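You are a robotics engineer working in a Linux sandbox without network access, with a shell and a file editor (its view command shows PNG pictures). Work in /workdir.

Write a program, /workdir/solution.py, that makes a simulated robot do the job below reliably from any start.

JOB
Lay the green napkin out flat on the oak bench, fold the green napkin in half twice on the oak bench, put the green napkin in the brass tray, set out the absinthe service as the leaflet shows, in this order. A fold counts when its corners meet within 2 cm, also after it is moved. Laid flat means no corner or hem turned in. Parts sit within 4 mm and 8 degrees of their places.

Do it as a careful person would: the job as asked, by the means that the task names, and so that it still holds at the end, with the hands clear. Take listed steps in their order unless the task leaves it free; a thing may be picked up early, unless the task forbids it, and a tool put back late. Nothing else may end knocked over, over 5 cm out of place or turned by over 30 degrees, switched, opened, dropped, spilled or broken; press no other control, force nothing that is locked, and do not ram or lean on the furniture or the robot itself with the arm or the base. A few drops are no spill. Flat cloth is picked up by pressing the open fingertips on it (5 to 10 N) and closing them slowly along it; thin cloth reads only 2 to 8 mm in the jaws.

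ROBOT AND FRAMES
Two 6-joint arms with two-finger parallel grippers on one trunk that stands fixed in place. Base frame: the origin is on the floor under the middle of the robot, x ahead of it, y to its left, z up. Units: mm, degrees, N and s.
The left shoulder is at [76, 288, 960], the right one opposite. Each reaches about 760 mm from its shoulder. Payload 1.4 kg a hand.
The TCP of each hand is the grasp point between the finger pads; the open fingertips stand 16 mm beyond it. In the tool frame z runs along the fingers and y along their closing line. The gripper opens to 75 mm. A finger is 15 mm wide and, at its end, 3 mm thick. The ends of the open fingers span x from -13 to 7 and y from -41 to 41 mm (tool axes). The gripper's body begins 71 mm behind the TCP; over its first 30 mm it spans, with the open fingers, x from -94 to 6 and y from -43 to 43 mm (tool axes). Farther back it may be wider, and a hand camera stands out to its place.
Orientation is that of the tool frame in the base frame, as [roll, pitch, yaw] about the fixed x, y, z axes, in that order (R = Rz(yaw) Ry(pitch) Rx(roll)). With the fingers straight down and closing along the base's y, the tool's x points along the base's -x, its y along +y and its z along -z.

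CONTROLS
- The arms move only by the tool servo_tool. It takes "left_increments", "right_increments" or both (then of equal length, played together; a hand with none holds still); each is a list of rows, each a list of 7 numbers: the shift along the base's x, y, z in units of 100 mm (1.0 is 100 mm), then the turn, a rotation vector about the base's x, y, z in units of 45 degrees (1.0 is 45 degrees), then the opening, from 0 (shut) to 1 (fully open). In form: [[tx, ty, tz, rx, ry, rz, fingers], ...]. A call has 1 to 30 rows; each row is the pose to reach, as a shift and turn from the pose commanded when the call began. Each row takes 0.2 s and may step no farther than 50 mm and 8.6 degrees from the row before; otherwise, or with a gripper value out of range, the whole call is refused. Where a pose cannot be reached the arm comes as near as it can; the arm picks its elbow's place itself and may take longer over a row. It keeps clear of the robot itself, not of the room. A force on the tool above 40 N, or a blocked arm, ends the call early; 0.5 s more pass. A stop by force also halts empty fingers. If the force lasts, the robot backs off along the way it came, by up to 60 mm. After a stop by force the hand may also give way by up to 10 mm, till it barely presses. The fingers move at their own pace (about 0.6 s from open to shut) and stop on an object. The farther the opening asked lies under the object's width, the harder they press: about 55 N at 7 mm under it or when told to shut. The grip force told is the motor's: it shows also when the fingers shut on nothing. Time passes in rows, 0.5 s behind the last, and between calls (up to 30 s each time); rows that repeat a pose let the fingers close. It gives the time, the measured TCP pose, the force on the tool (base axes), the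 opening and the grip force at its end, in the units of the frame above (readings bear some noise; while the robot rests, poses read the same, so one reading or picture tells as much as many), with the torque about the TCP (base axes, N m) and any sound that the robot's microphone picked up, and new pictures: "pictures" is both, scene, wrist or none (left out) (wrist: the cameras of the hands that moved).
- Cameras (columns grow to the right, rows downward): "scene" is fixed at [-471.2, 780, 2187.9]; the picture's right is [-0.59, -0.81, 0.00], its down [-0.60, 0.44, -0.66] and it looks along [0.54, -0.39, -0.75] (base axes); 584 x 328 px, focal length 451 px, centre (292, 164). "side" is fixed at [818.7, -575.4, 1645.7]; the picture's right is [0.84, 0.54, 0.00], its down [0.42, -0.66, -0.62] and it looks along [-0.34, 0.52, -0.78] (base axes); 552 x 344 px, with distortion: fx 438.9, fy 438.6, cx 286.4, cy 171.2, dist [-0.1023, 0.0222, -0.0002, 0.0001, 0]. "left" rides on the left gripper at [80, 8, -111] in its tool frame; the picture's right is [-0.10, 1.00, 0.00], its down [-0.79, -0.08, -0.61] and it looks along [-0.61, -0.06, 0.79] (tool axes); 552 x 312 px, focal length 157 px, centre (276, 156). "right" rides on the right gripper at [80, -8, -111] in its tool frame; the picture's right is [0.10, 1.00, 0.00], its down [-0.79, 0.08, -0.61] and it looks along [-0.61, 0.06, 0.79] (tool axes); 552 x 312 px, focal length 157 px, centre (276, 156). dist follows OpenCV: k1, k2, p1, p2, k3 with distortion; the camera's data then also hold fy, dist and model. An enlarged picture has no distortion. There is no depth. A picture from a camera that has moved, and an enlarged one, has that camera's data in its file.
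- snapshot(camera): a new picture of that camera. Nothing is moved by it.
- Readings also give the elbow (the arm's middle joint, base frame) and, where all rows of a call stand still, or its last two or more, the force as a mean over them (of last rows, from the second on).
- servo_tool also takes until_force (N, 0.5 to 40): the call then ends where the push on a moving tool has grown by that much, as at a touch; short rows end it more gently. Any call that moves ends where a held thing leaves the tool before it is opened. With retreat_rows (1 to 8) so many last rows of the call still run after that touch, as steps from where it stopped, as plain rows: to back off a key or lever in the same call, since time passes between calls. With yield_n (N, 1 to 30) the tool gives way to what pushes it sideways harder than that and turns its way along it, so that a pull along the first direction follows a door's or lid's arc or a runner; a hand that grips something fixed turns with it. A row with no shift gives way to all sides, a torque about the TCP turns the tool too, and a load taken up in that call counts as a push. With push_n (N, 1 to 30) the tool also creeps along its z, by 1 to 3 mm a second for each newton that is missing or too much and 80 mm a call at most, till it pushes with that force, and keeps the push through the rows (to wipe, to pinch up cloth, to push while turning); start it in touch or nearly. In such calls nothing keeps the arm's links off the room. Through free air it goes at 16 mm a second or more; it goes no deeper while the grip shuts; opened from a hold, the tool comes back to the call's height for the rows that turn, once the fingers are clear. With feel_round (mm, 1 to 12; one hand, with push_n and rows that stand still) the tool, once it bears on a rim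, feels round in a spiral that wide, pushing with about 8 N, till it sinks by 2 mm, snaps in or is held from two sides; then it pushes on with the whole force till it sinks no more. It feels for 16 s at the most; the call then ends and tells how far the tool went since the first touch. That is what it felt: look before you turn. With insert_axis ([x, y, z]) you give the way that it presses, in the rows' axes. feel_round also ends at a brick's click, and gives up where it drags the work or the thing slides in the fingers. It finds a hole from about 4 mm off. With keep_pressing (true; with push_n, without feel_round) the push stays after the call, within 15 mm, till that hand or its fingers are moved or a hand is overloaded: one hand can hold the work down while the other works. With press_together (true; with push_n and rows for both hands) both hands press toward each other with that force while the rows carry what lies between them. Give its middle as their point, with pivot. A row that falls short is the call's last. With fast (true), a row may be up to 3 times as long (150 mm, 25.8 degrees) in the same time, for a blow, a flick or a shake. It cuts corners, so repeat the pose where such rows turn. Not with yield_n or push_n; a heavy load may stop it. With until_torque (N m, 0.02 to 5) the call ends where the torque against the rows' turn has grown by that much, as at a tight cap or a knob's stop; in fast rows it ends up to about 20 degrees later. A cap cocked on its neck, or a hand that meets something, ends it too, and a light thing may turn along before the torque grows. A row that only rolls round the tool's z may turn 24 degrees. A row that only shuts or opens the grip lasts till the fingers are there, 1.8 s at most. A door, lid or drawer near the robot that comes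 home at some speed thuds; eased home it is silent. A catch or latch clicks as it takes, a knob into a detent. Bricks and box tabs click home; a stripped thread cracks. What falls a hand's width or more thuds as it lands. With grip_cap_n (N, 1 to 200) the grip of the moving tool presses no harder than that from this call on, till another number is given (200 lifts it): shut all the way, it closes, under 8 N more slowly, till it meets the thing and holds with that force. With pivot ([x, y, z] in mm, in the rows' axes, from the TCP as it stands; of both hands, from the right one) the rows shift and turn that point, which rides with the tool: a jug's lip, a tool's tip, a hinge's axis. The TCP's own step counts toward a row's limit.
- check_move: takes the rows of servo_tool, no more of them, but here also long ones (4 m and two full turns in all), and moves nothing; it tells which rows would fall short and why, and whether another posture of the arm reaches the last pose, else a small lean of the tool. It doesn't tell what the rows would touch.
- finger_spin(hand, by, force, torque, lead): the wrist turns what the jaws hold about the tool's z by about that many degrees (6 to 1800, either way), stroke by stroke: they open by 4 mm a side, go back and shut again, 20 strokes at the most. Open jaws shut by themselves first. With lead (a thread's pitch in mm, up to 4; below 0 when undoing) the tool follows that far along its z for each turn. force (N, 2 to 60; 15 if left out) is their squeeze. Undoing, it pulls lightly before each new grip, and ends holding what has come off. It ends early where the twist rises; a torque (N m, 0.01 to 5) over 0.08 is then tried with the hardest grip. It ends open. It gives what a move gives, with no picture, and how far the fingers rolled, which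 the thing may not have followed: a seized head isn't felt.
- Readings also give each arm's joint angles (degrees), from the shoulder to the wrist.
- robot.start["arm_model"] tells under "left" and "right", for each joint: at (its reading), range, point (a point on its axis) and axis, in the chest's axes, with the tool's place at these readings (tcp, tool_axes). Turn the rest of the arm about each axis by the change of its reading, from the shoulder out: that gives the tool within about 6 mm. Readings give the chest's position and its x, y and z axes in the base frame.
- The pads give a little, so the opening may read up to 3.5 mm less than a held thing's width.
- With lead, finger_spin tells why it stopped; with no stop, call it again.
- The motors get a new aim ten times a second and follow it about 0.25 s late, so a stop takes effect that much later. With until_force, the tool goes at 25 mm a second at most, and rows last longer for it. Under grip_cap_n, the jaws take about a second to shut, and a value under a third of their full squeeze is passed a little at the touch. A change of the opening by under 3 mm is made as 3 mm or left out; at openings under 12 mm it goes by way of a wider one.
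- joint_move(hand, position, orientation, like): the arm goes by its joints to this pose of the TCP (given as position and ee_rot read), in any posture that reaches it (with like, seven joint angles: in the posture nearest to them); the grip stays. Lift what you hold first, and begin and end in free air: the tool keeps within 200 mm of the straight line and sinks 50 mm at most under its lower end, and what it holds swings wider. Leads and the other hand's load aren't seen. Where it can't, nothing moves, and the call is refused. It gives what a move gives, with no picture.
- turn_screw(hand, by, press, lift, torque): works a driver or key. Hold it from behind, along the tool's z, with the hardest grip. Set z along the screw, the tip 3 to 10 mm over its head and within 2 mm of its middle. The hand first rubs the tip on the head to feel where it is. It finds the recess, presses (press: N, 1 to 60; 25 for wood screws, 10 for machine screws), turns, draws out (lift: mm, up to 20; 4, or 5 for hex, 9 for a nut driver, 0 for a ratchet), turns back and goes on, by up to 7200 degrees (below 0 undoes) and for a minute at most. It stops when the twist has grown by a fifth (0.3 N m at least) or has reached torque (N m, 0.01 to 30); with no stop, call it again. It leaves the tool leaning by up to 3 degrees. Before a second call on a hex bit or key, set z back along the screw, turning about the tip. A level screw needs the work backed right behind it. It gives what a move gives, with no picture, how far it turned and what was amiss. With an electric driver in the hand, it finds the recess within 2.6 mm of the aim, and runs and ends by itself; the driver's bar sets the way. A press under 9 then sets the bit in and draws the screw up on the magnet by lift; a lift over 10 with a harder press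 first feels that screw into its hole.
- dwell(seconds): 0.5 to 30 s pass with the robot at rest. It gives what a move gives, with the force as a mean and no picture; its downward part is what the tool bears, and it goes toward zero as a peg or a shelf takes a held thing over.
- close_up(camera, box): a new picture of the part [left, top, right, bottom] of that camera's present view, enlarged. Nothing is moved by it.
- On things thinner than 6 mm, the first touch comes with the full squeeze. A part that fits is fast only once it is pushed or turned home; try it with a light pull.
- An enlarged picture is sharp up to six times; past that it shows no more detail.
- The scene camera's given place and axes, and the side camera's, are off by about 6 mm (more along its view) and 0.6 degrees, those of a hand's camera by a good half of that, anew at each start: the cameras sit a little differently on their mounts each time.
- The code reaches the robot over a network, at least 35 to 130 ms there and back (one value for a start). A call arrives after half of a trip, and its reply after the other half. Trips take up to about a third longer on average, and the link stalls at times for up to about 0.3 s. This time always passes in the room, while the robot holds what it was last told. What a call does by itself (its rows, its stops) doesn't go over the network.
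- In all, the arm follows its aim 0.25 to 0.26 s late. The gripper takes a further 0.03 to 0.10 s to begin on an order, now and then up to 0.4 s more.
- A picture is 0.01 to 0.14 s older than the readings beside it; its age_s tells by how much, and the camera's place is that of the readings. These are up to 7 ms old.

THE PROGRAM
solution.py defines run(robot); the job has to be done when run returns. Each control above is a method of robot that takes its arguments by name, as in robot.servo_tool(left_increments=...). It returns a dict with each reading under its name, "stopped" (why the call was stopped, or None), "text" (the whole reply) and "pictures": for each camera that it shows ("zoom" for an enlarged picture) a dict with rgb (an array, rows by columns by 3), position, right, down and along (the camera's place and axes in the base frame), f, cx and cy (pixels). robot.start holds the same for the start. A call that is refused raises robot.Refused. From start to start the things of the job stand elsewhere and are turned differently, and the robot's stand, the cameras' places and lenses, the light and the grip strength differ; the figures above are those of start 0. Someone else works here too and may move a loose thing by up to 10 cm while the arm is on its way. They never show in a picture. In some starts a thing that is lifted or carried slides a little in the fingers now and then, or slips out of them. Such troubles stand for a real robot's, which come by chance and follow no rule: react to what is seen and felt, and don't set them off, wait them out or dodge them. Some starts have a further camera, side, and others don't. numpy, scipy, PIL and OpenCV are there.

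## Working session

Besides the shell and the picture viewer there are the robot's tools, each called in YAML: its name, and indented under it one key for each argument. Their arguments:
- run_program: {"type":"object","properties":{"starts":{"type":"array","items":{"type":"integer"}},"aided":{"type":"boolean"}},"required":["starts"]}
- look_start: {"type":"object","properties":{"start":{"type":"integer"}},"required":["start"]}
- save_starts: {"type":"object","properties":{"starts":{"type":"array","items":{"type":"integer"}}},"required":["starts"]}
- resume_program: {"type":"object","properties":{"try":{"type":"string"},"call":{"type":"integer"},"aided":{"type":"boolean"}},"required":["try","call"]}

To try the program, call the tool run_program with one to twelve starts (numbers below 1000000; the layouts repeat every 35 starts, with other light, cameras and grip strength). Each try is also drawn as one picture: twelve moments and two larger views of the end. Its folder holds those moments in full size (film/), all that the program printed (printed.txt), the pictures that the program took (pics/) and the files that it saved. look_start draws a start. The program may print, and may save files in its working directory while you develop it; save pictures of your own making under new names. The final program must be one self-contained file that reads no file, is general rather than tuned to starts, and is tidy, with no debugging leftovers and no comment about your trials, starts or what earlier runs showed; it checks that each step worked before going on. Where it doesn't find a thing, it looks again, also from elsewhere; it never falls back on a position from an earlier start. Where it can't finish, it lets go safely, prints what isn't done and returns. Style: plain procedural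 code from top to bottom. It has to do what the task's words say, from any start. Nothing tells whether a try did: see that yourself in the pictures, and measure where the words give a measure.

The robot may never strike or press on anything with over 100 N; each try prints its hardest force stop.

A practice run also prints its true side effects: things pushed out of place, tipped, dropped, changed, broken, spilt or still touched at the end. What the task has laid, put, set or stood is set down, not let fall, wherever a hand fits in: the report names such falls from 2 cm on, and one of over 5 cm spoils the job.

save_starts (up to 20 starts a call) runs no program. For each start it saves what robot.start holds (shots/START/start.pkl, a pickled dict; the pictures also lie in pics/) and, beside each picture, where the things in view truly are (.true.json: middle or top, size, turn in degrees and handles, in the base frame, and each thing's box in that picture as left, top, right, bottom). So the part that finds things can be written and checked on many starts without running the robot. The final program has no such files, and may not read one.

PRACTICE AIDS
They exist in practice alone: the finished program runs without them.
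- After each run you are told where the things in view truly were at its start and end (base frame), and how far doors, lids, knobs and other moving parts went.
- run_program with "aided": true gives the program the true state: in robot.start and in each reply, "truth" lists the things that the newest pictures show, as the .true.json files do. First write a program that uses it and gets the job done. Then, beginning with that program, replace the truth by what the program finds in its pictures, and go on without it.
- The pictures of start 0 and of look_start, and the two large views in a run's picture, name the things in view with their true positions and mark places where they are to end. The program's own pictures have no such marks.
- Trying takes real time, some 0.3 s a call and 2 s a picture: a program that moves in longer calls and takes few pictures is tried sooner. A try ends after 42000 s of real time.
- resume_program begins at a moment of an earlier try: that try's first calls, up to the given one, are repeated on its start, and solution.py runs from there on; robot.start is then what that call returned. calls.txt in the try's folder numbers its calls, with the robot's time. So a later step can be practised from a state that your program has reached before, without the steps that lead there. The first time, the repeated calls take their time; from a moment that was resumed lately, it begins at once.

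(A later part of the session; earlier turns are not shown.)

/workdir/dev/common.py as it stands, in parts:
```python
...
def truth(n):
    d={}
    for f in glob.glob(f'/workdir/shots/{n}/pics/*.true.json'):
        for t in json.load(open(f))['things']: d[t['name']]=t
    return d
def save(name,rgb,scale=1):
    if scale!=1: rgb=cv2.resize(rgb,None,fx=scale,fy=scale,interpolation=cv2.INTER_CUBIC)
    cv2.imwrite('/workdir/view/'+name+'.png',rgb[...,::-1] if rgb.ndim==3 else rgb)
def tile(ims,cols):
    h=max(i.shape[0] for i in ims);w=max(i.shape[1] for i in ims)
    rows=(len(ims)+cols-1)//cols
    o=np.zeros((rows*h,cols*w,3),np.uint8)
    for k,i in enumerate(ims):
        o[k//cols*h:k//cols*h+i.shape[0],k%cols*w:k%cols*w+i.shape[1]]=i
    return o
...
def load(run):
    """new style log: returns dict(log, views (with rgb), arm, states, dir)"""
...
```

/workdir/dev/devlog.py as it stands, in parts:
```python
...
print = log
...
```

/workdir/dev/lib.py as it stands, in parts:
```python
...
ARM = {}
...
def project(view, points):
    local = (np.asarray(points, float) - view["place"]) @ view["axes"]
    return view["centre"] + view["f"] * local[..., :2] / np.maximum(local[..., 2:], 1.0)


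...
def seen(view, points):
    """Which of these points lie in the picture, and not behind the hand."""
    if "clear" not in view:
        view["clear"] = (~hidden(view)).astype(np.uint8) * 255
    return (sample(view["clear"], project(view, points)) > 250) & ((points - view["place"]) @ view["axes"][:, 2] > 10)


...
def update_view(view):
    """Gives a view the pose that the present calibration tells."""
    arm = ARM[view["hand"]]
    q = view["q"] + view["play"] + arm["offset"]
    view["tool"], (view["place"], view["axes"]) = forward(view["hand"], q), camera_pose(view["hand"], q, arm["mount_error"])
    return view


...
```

View /workdir/view/z.png

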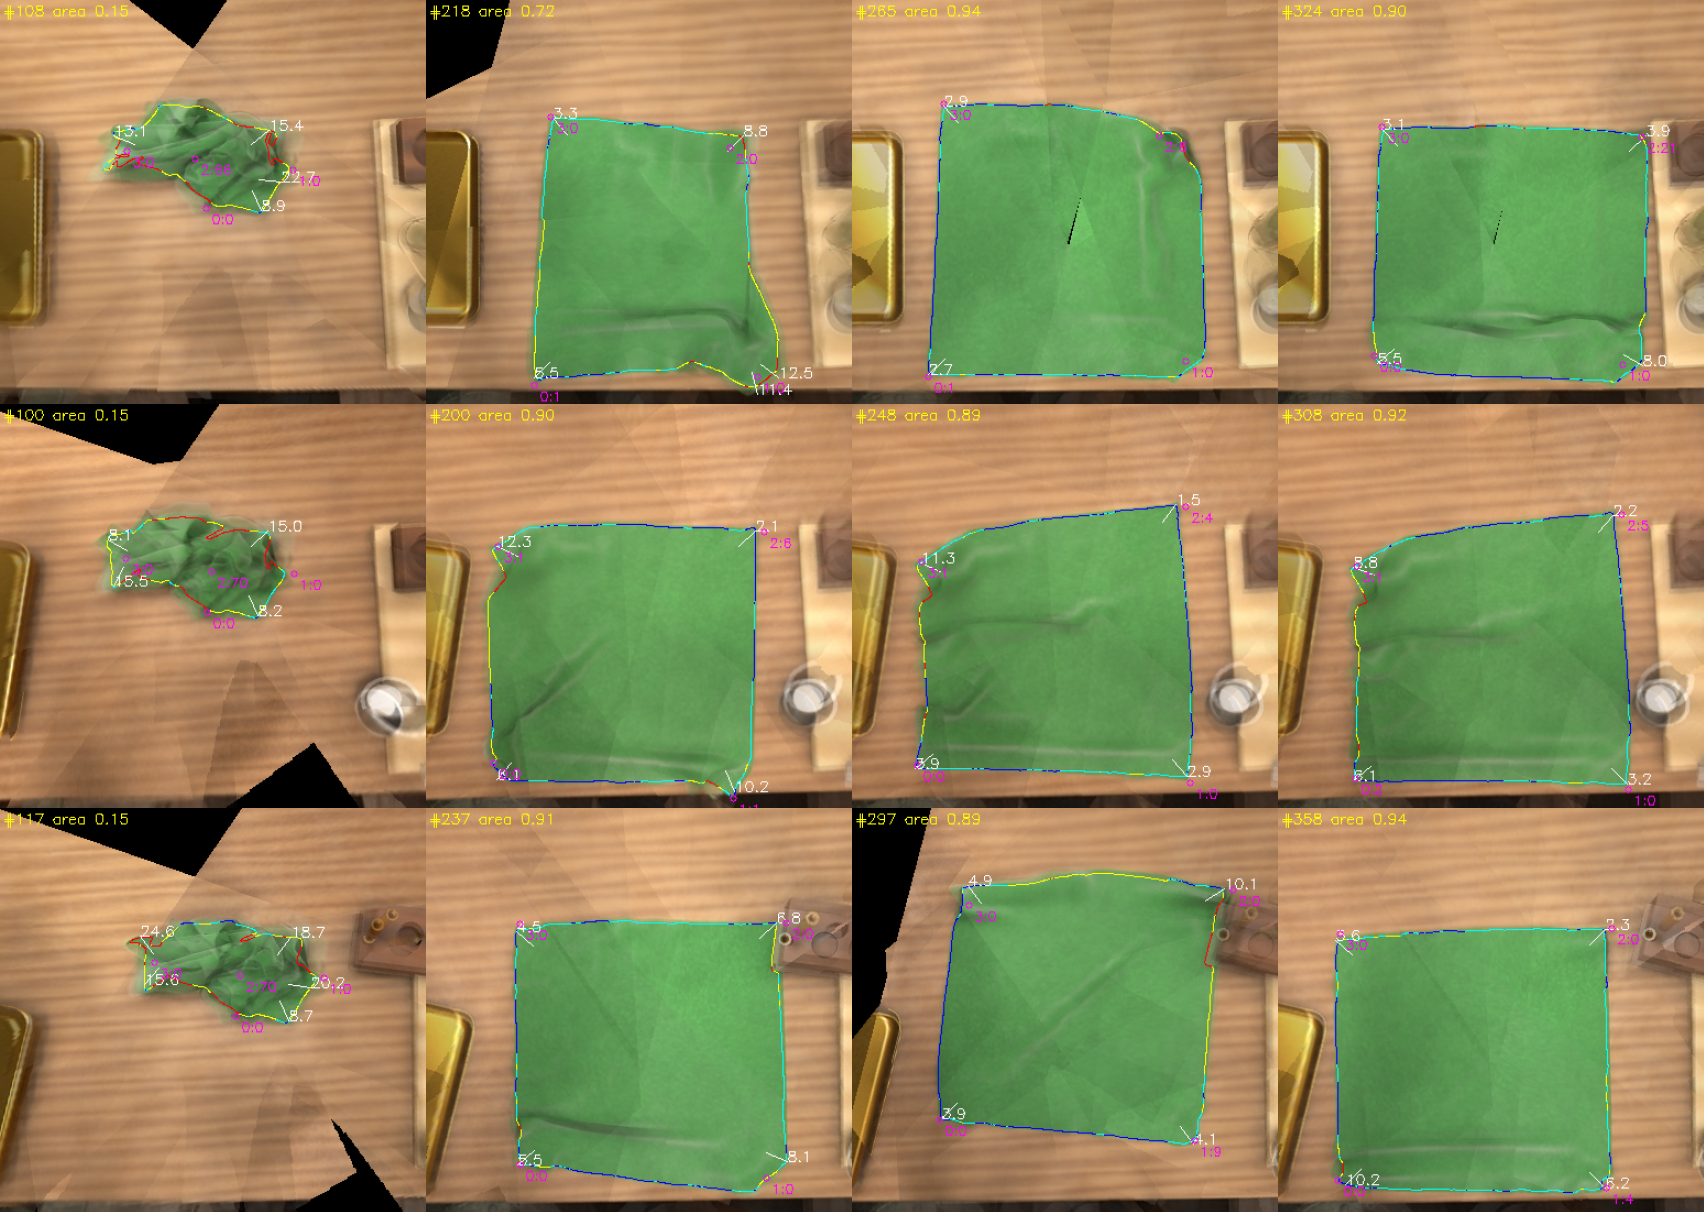

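```bash
cd /workdir/dev; cat common.py; cat src/25_see_cloth.py; python - <<'E'
from common import *
import numpy as np
np.set_printoptions(linewidth=200,suppress=True)
A=[]
for n in range(35):
    t=truth(n); t=t['green napkin'] if isinstance(t,dict) else [x for x in t if x['name']=='green napkin'][0]
    c=np.array(t['own_corners']); A.append(np.r_[c[1],(c-c[1])[[0,2,3]].ravel()])
A=np.array(A); print(A.mean(0).round(), '\n', A.std(0).round(), '\n', A.min(0).round(), '\n', A.max(0).round())
E
ls ../runs/084_start154/pics | sed -n 70,90p
```

```text
import pickle,json,glob,os,numpy as np,cv2
def start(n): return pickle.load(open(f'/workdir/shots/{n}/start.pkl','rb'))
def truth(n):
    d={}
    for f in glob.glob(f'/workdir/shots/{n}/pics/*.true.json'):
        for t in json.load(open(f))['things']: d[t['name']]=t
    return d
def save(name,rgb,scale=1):
    if scale!=1: rgb=cv2.resize(rgb,None,fx=scale,fy=scale,interpolation=cv2.INTER_CUBIC)
    cv2.imwrite('/workdir/view/'+name+'.png',rgb[...,::-1] if rgb.ndim==3 else rgb)
def tile(ims,cols):
    h=max(i.shape[0] for i in ims);w=max(i.shape[1] for i in ims)
    rows=(len(ims)+cols-1)//cols
    o=np.zeros((rows*h,cols*w,3),np.uint8)
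    for k,i in enumerate(ims):
        o[k//cols*h:k//cols*h+i.shape[0],k%cols*w:k%cols*w+i.shape[1]]=i
    return o
def load_run(run):
    """log entries with pictures attached: list of (kind, reading, {cam: dict with rgb}, cmd)"""
    d=glob.glob(f'/workdir/runs/{run}*')[0]
    log=pickle.load(open(d+'/log.pkl','rb'))
    js=[(f,json.load(open(f))) for f in sorted(glob.glob(d+'/pics/*.json'))]
    used=set()
    for k,r,cs,cmd in log:
        for name,c in cs.items():
            for f,j in js:
                if f not in used and f.endswith(f'_{name}.json') and np.allclose(j['position'],c['position'],atol=.051) and abs(j['cx']-c['cx'])<.06:
                    used.add(f);c['rgb']=cv2.imread(f[:-5]+'.png')[...,::-1].copy();c['file']=os.path.basename(f)[:-5];break
    return log
def load(run):
    """new style log: returns dict(log, views (with rgb), arm, states, dir)"""
    d=glob.glob(f'/workdir/runs/{run}')[0]
    L=pickle.load(open(d+'/log.pkl','rb'));L['dir']=d
    js=[(f,json.load(open(f))) for f in sorted(glob.glob(d+'/pics/*.json')) if not os.path.basename(f).startswith('000')]
    used=set()
    for k,v in enumerate(L['views']):
        c=v['raw']
        if os.path.exists(f'{d}/v{k:04d}.png'): v['rgb']=cv2.imread(f'{d}/v{k:04d}.png')[...,::-1].copy(); v['file']=f'v{k:04d}'; continue
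        for f,j in js:
            if f not in used and np.allclose(j['position'],c['position'],atol=.051) and abs(j['cx']-c['cx'])<.06 and abs(j['f']-c['f'])<.06:
                used.add(f);v['rgb']=cv2.imread(f[:-5]+'.png')[...,::-1].copy();v['file']=os.path.basename(f)[:-5];break
    return L
def plot(series,w=260,h=260,equal=False,title=''):
    """series: list of (x,y) arrays -> rgb image with unit-ish grid"""
    im=np.full((h,w,3),255,np.uint8);xs=np.concatenate([s[0] for s in series]);ys=np.concatenate([s[1] for s in series])
    x0,x1,y0,y1=xs.min(),xs.max()+1e-9,ys.min(),ys.max()+1e-9
    f=lambda x,y:(int(25+(x-x0)/(x1-x0)*(w-32)),int(h-14-(y-y0)/(y1-y0)*(h-28)))
    for lo,hi,vert in((x0,x1,1),(y0,y1,0)):
        st=10**np.floor(np.log10((hi-lo)/3));st*=[m for m in(1,2,5,10) if (hi-lo)/st/m<=9][0]
        for g in np.arange(np.ceil(lo/st),hi/st+1e-6)*st:
            a,b=(f(g,y0),f(g,y1)) if vert else (f(x0,g),f(x1,g));cv2.line(im,a,b,(215,215,215))
            cv2.putText(im,f'{g:g}',(a[0]-6,h-2) if vert else (0,a[1]+3),0,.33,(0,0,0))
    for (x,y),c in zip(series,[(200,0,0),(0,0,200),(0,140,0),(200,120,0),(150,0,150),(0,150,150)]*9):
        p=np.array([f(a,b) for a,b in zip(x,y)],np.int32);cv2.polylines(im,[p],False,c,1,cv2.LINE_AA)
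        for q in p: cv2.circle(im,tuple(q),2,c,-1)
    cv2.putText(im,title,(30,11),0,.4,(0,0,0));return im


# ---------------------------------------------------------------- seeing cloth

NAPKIN = 370.0


def shows_cloth(view, points):
    return sample(tones(blur(view["rgb"], 0.7))[..., 1], project(view, points), -1) > JOB["bench"][view["hand"]][1] + 0.33


def signed_distance(mask):
    inside, outside = (cv2.distanceTransform(part.astype(np.uint8), cv2.DIST_L2, 5) for part in (mask, ~mask))
    return np.where(mask, inside - 0.5, 0.5 - outside)


def outline(views, low=(150, -260), high=(800, 700)):
    """The napkin's outline on the bench, a point to a millimetre, counter-clockwise, and how far the views disagree there.

    Where an edge lies flat they agree; where it is not seen twice the disagreement counts as large.
    """
    grid = level_grid(low, high, 1.0, BENCH + 1)
    green = np.array([ndimage.binary_fill_holes(shows_cloth(view, grid)) for view in views])
    visible = np.array([seen(view, grid) for view in views])
    mask = ndimage.binary_opening((green | ~visible).all(0) & visible.any(0), iterations=2)
    contours, _ = cv2.findContours(mask.astype(np.uint8), cv2.RETR_EXTERNAL, cv2.CHAIN_APPROX_NONE)
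    if not contours or max(map(cv2.contourArea, contours)) < 1500:
        return None
    cells = max(contours, key=cv2.contourArea)[:, 0, ::-1]
    cells = cells[::-1] if cv2.contourArea(cells.astype(np.int32), True) < 0 else cells
    points = ndimage.gaussian_filter1d(grid[tuple(cells.T)], 1.5, axis=0, mode="wrap")
    beyond = np.array([signed_distance(g | ~v)[tuple(cells.T)] for g, v in zip(green, visible)])
    counts = np.array([signed_distance(v)[tuple(cells.T)] for v in visible]) > beyond + 2
    gaps = np.where(counts.sum(0) > 1, np.where(counts, beyond, 0).max(0), 30)
    way = np.r_[0, np.cumsum(length(np.diff(points, axis=0)))]
    table = np.stack([np.interp(np.arange(way[-1]), way, column) for column in np.c_[points, gaps].T], 1)
    return table[:, :3], table[:, 3]


def area(points):
    return cv2.contourArea(points[:, :2].astype(np.float32))


def fit_line(points):
    """The middle of these points, their direction from first to last, and how far they stray from that line."""
    middle = points.mean(0)
    way = np.linalg.svd(points - middle, full_matrices=False)[2][0]
    return middle, way * np.sign(way @ (points[-1] - points[0])), np.cross(way, points - middle)[:, 2].std()


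def crossing(one, other):
    (a, u), (b, v) = one[:2], other[:2]
    return a + u * np.cross(b - a, v)[2] / np.cross(u, v)[2]


def flat_corners(shape):
    """The right-angled corners of an outline, the flattest first.

    Each has its tip, the heading of its bisector, and a fault that is small for a true corner.
    """
    points, gaps = shape
    count = len(points)
    before, after = unit(points - np.roll(points, 25, 0)), unit(np.roll(points, -25, 0) - points)
    bend = np.degrees(np.arctan2(np.cross(before, after)[:, 2], (before * after).sum(1)))
    corners = []
    for k in np.nonzero((bend > 45) & (bend == ndimage.maximum_filter1d(bend, 51, mode="wrap")))[0]:
        sides = [(k + way * np.arange(min(300, count // 2))) % count for way in (1, -1)]
        lines = [fit_line(points[side[10:60]]) for side in sides]
        angle = np.degrees(np.arccos(lines[0][1] @ lines[1][1]))
        if not 50 < angle < 130:
            continue
        tip = crossing(*lines)
        runs = [np.argmax(np.r_[(abs(np.cross(line[1], points[side] - line[0])[:, 2]) > 4 + 0.08 * np.arange(len(side)))[20:] | (gaps[side] > 12)[20:], True]) + 20
                for side, line in zip(sides, lines)]
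        raised = [np.median(gaps[side[:60]]) for side in sides]
        fault = abs(angle - 90) / 8 + max(raised) / 2.5 + (lines[0][2] + lines[1][2]) / 2 + length(points[k] - tip) / 8 + max(0, 80 - min(runs)) / 20
        corners.append(dict(tip=tip, inward=heading(lines[0][1] + lines[1][1]), fault=fault))
    return sorted(corners, key=lambda corner: corner["fault"])


def corner_at(shape, point):
    """The flat corner at this point of an outline, or else the blunt end that stands for it."""
    near = shape[0][length(shape[0] - point) < 110]
    inward = heading(near.mean(0) - point)
    blunt = dict(tip=point + 8 * along(inward), inward=inward, fault=10)
    return next((corner for corner in flat_corners(shape) if corner["fault"] < 10 and length(corner["tip"] - point) < 30), blunt)


def bounding_corners(shape):
    """The corners of the least rectangle round an outline, counter-clockwise."""
    box = cv2.boxPoints(cv2.minAreaRect(shape[0][:, :2].astype(np.float32)))
    return np.array([at_height(point, BENCH + 1) for point in (box if cv2.contourArea(box, True) > 0 else box[::-1])])


def four_corners(shape):
    """The corners of an outline that is nearly a rectangle, counter-clockwise."""
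    tips = [corner["tip"] for corner in flat_corners(shape)]
    return np.array([min([tip for tip in tips if length(tip - corner) < 35] or [corner], key=lambda tip: length(tip - corner))
                     for corner in bounding_corners(shape)])


def edge_distance(view, point, way, asides, near, far):
    """How far from a point the cloth's straight edge lies that way, judged on lines so far to its left; NaN if it is not seen."""
    steps = np.arange(near, far, 0.5)
    points = at_height(point, BENCH + 1) + np.asarray(asides)[:, None, None] * np.cross(Z, way) + steps[:, None] * way
    green, visible = shows_cloth(view, points), seen(view, points)
    edges = ndimage.binary_erosion(visible, np.ones((1, 9)))[:, 1:] & green[:, :-1] & ~ndimage.binary_closing(green, np.ones((1, 7)))[:, 1:]
    found = edges.any(1)
    if found.sum() < 4:
        return np.nan
    return theilslopes(steps[edges.argmax(1)][found], np.asarray(asides)[found], method="joint")[1]
[482. -14. 736. -52. 119.   0.   5. 115.  69.  22. 230.   0.] 
 [23. 29.  0.  0.  0.  0.  3.  6.  2.  4.  2.  1.] 
 [ 438. -104.  736.  -53.  118.    0.    4.  112.   64.    9.  220.    0.] 
 [538.  46. 736. -52. 119.   0.  15. 134.  70.  34. 235.   4.]
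053_zoom.png
054_zoom.json
054_zoom.png
055_zoom.json
055_zoom.png
056_zoom.json
056_zoom.png
058_right.json
058_right.png
059_zoom.json
059_zoom.png
060_zoom.json
060_zoom.png
061_zoom.json
061_zoom.png
062_zoom.json
062_zoom.png
063_zoom.json
063_zoom.png
064_zoom.json
064_zoom.png
```

```bash
cd /workdir/dev; cat src/15_plan.py
```

```text
# ---------------------------------------------------------------- finding ways

def strain(hand, place, axes, alone=False):
    """What it costs to hold this pose: nothing in an easy posture with room all round."""
    poses = {hand: (place, axes)} if alone else {hand: (place, axes), other_hand(hand): ARM[other_hand(hand)]["aim"]}
    return 3 * max(0, 54 - joints(hand, place, axes)[2]) + 20 * max(0, 5 - leeway(hand, place, axes)) + 4 * max(0, 5 - clearance(poses))


def resting(hand):
    """A pose out of the other arm's way."""
    return np.array([330.0, 330 * SIDE[hand], 1010]), pointing(0, 14)


def reaching(hand, place, yaw):
    """Downward tool axes that close across `yaw` as far as the wrist turns, leant out just enough for an easy posture."""
    out = heading(place - SHOULDER[hand])
    for lean in range(0, 85, 2):
        axes = pointing(out + np.clip(wrap(yaw - out), -108, 108), lean, out)
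        q = joints(hand, place, axes)
        if q[2] > 55 + max(0, 20 - lean) / 2 and q[3] < 80:
            break
    return axes


def easiest(wishes, start):
    """Poses at the wished places, turned away from the wished axes only as far as reach and room demand, and their cost."""
    def poses(spins):
        return {hand: (place, turn(spin) @ axes) for (hand, (place, axes)), spin in zip(wishes.items(), spins.reshape(-1, 3))}

    def faults(spins):
        both = {**{hand: ARM[hand]["aim"] for hand in SIDE}, **poses(spins)}
        q = np.array([joints(hand, *both[hand]) - ARM[hand]["offset"] for hand in wishes])
        tight = np.maximum(0, np.maximum(RANGE[:, 0] + [6, 6, 34, 6, 6, 6] - q, q - RANGE[:, 1] + 6))
        return np.r_[(spins.reshape(-1, 3) / [14, 14, 7]).ravel(), tight.ravel(), max(0, 16 - clearance(both)) / 1.5]

    def solve(first):
        spins = np.concatenate([turn_of(first[hand] @ axes.T) for hand, (_, axes) in wishes.items()])
        return least_squares(faults, spins + 0.01, x_scale=10, ftol=0.002, max_nfev=25)

    fit = solve({hand: start[hand][1] for hand in wishes})
    if fit.cost > 300:
        fit = min(fit, solve({hand: reaching(hand, wishes[hand][0], yaw_of(hand, start[hand])) for hand in wishes}), key=lambda fit: fit.cost)
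    return poses(fit.x), fit.cost


def yaw_of(hand, pose=None):
    q = joints(hand, *(pose or ARM[hand]["aim"]))
    return -SIDE[hand] * (q[0] - q[5])


def raised(hand, pose, height):
    place = at_height(pose[0], max(height, pose[0][2]))
    return place, pose[1] if strain(hand, place, pose[1], alone=True) == 0 else reaching(hand, place, yaw_of(hand, pose))


def arc(hand, start, end, shares):
    """Poses on the joint-wise way between two poses, the tool kept as high as the lower of them."""
    first, last = joints(hand, *start), joints(hand, *end)
    places, axes = forward(hand, first + np.outer(shares, last - first))
    places[:, 2] = np.maximum(places[:, 2], min(start[0][2], end[0][2]))
    return list(zip(places, axes))


def swing(goals, grip=None, **options):
    """Takes the hands together, joint-wise, to their poses."""
    count = 1
    for hand, goal in goals.items():
        places, axes = map(np.array, zip(*arc(hand, ARM[hand]["aim"], goal, np.linspace(0, 1, 9))))
        count = max(count, 1 + int(8 * max(length(np.diff(places, axis=0)).max() / 42,
                                           length(turn_of(axes[1:] @ axes[:-1].transpose(0, 2, 1))).max() / 7.6)))
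    return follow({hand: arc(hand, ARM[hand]["aim"], goal, np.arange(1, count + 1) / count) for hand, goal in goals.items()}, grip, **options)


def room_on_way(legs):
    """The least clearance on a row of swings."""
    poses, room = {hand: ARM[hand]["aim"] for hand in SIDE}, np.inf
    for leg in legs:
        ways = [arc(hand, poses[hand], leg.get(hand, poses[hand]), np.linspace(0.08, 1, 12)) for hand in SIDE]
        room = min(room, *(clearance(dict(zip(SIDE, pair))) for pair in zip(*ways)))
        poses.update(leg)
    return room


def travel(goals, grip=None):
    """Takes the hands to their poses by the first of some ways that keeps clear of everything."""
    now = {hand: ARM[hand]["aim"] for hand in SIDE}
    enough = min(15, clearance(now) - 2, clearance({**now, **goals}) - 2)
    up, over = ({hand: raised(hand, poses[hand], 950) for hand in goals} for poses in (now, goals))
    ways = [[goals], [up, goals], [over, goals], [up, over, goals]]
    for hand in goals:
        ways += [[up, {hand: resting(hand)}, over, goals], [up, {hand: over[hand]}, over, goals]]
    ways.append([up, {hand: resting(hand) for hand in goals}, over, goals])
    best = None
    for legs in ways:
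        room = room_on_way(legs)
        if best is None or room > best[0]:
            best = room, legs
        if room >= enough:
            break
    log('   travel', len(best[1]), round(best[0]), round(enough)) if len(best[1]) > 1 or best[0] < 0 else None  #dev
    if best[0] < min(enough, 0) - 8:
        raise Unfinished("the arms have no clear way")
    for leg in best[1]:
        reply = swing(leg, grip)
    return reply


def glide(poses, step=35, **options):
    """Takes the hands together along straight lines to their poses."""
    count = max(len(line(ARM[hand]["aim"], pose, step)) for hand, pose in poses.items())
    return follow({hand: line(ARM[hand]["aim"], pose, step, count) for hand, pose in poses.items()}, **options)


def shift(ways, step=35, **options):
    return glide({hand: (ARM[hand]["aim"][0] + way, ARM[hand]["aim"][1]) for hand, way in ways.items()}, step, **options)


def raise_by(hands, height, step=35, **options):
    return shift({hand: height * Z for hand in hands}, step, **options)


def viewpoint(hand, target, bearing, slant, distance, alone=False):
    """The easiest pose from which a hand's camera sees the target from that side, clear of its fingers, and its cost."""
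    ray = -(np.sin(np.radians(slant)) * along(bearing) + np.cos(np.radians(slant)) * Z)
    base = turn(slant * along(bearing + 90)) @ pointing()
    best = None
    for roll in range(0, 360, 20):
        for ahead in (0, 10):
            axes = turn(roll * ray) @ base @ turn(ahead * Y)
            pose = target - distance * ray - axes @ ARM[hand]["mount"][0], axes
            cost = strain(hand, *pose, alone) + length(joints(hand, *pose) - joints(hand, *ARM[hand]["aim"])) / 30
            if best is None or cost < best[1]:
                best = pose, cost
    return best


def stand_back(*hands, grip=FULL_OPENING):
    travel({hand: resting(hand) for hand in hands}, grip)


def inspect(hand, points, count=3, slant=25, distance=300, first=None):
    """Enlarged pictures of these points from sides that lie as far apart as the arm can reach."""
    target = (np.min(points, axis=0) + np.max(points, axis=0)) / 2
    home = heading(SHOULDER[hand] - target) if first is None else first
    options = {side: viewpoint(hand, target, home + side, slant, distance) for side in range(-100, 101, 25)}
    limit = max(30, sorted(cost for _, cost in options.values())[count - 1])
    sides = [side for side, (_, cost) in options.items() if cost <= limit]
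    views = []
    for k in np.linspace(0, len(sides) - 1, count).round().astype(int) if count > 1 else [np.argmin(np.abs(sides))]:
        travel({hand: options[sides[k]][0]}, FULL_OPENING)
        views.append(look(hand, points))
    return views


def square_round(middle, half):
    return np.array([at_height(middle, BENCH) + (x, y, 0) for x in (-half, half) for y in (-half, half)])
```

```bash
cd /workdir/dev; rm -f ../view/z.png; python - <<'E'
from common import *
from lib import *
L=load('084_start149'); ARM.update(L['arm'])
vs=[v for v in L['views'] if 'rgb' in v and 85<v['n']<=100]
print([(v['n'],v['hand'],v['rgb'].shape) for v in vs], [ (v['n'],'rgb' in v) for v in L['views'] if 80<v['n']<=100])
ims=[]
c=np.array([500,150,750.])
for v in L['views'][:24]:
    update_view(v)
    u=project(v,c)
    if seen(v,c) and 50<u[0]<500 and 40<u[1]<270:
        x,y=u.astype(int); ims.append(cv2.resize(v['rgb'][y-40:y+40,x-50:x+50],None,fx=4,fy=4,interpolation=cv2.INTER_CUBIC))
save('z',tile([v['rgb'] for v in vs][:4],2) if vs else tile(ims,4))
E
```

```text
[(88, 'left', (312, 552, 3)), (90, 'left', (312, 552, 3)), (93, 'left', (312, 552, 3)), (95, 'left', (312, 552, 3)), (98, 'right', (312, 552, 3)), (100, 'right', (312, 552, 3))] [(81, True), (82, True), (85, True), (88, True), (90, True), (93, True), (95, True), (98, True), (100, True)]Traceback (most recent call last):
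  File "<stdin>", line 11, in <module>
  File "/workdir/dev/lib.py", line 602, in seen
    return (sample(view["clear"], project(view, points)) > 250) & ((points - view["place"]) @ view["axes"][:, 2] > 10)
            ~~~~~~^^^^^^^^^^^^^^^^^^^^^^^^^^^^^^^^^^^^^^
  File "/workdir/dev/lib.py", line 561, in sample
    return values.reshape(-1, *image.shape[2:])[:len(flat)].reshape(*pixels.shape[:-1], *image.shape[2:])
           ~~~~~~~~~~~~~~~~~~~~~~~~~~~~~~~~~~~~~~~~~~~~~~~~~~~~~~~~^^^^^^^^^^^^^^^^^^^^^^^^^^^^^^^^^^^^^^
TypeError: reshape() takes exactly 1 argument (0 given)
```

View /workdir/view/z.png

```text
The path /workdir/view/z.png does not exist. Please provide a valid path.
```

```bash
cd /workdir/dev; rm -f ../view/z.png; python - <<'E'
from common import *
from lib import *
ims=[]
for run,a,b in (('084_start149',85,100),('084_start154',102,117)):
    L=load(run); ARM.update(L['arm'])
    c=np.array([t for t in L['log'][0][2]['truth'] if t['name']=='green napkin'][0]['own_corners'])
    for v in L['views']:
        if a<v['n']<=b and v['n']>b-9:
            im=v['rgb'].copy(); u=project(v,c)
            im=cv2.resize(im,None,fx=2,fy=2,interpolation=cv2.INTER_CUBIC)
            for k,p in enumerate(u): cv2.circle(im,tuple((2*p).astype(int)),3,(255,0,255)); cv2.putText(im,str(k),tuple((2*p+5).astype(int)),0,.5,(255,0,255))
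            m=(2*project(v,(c[[1,3]].mean(0)+[10,0,25])[None])[0]).astype(int); ims.append(im[max(0,m[1]-190):m[1]+190,max(0,m[0]-220):m[0]+220])
save('z',tile(ims,4))
E
```

```text
(no output)
```

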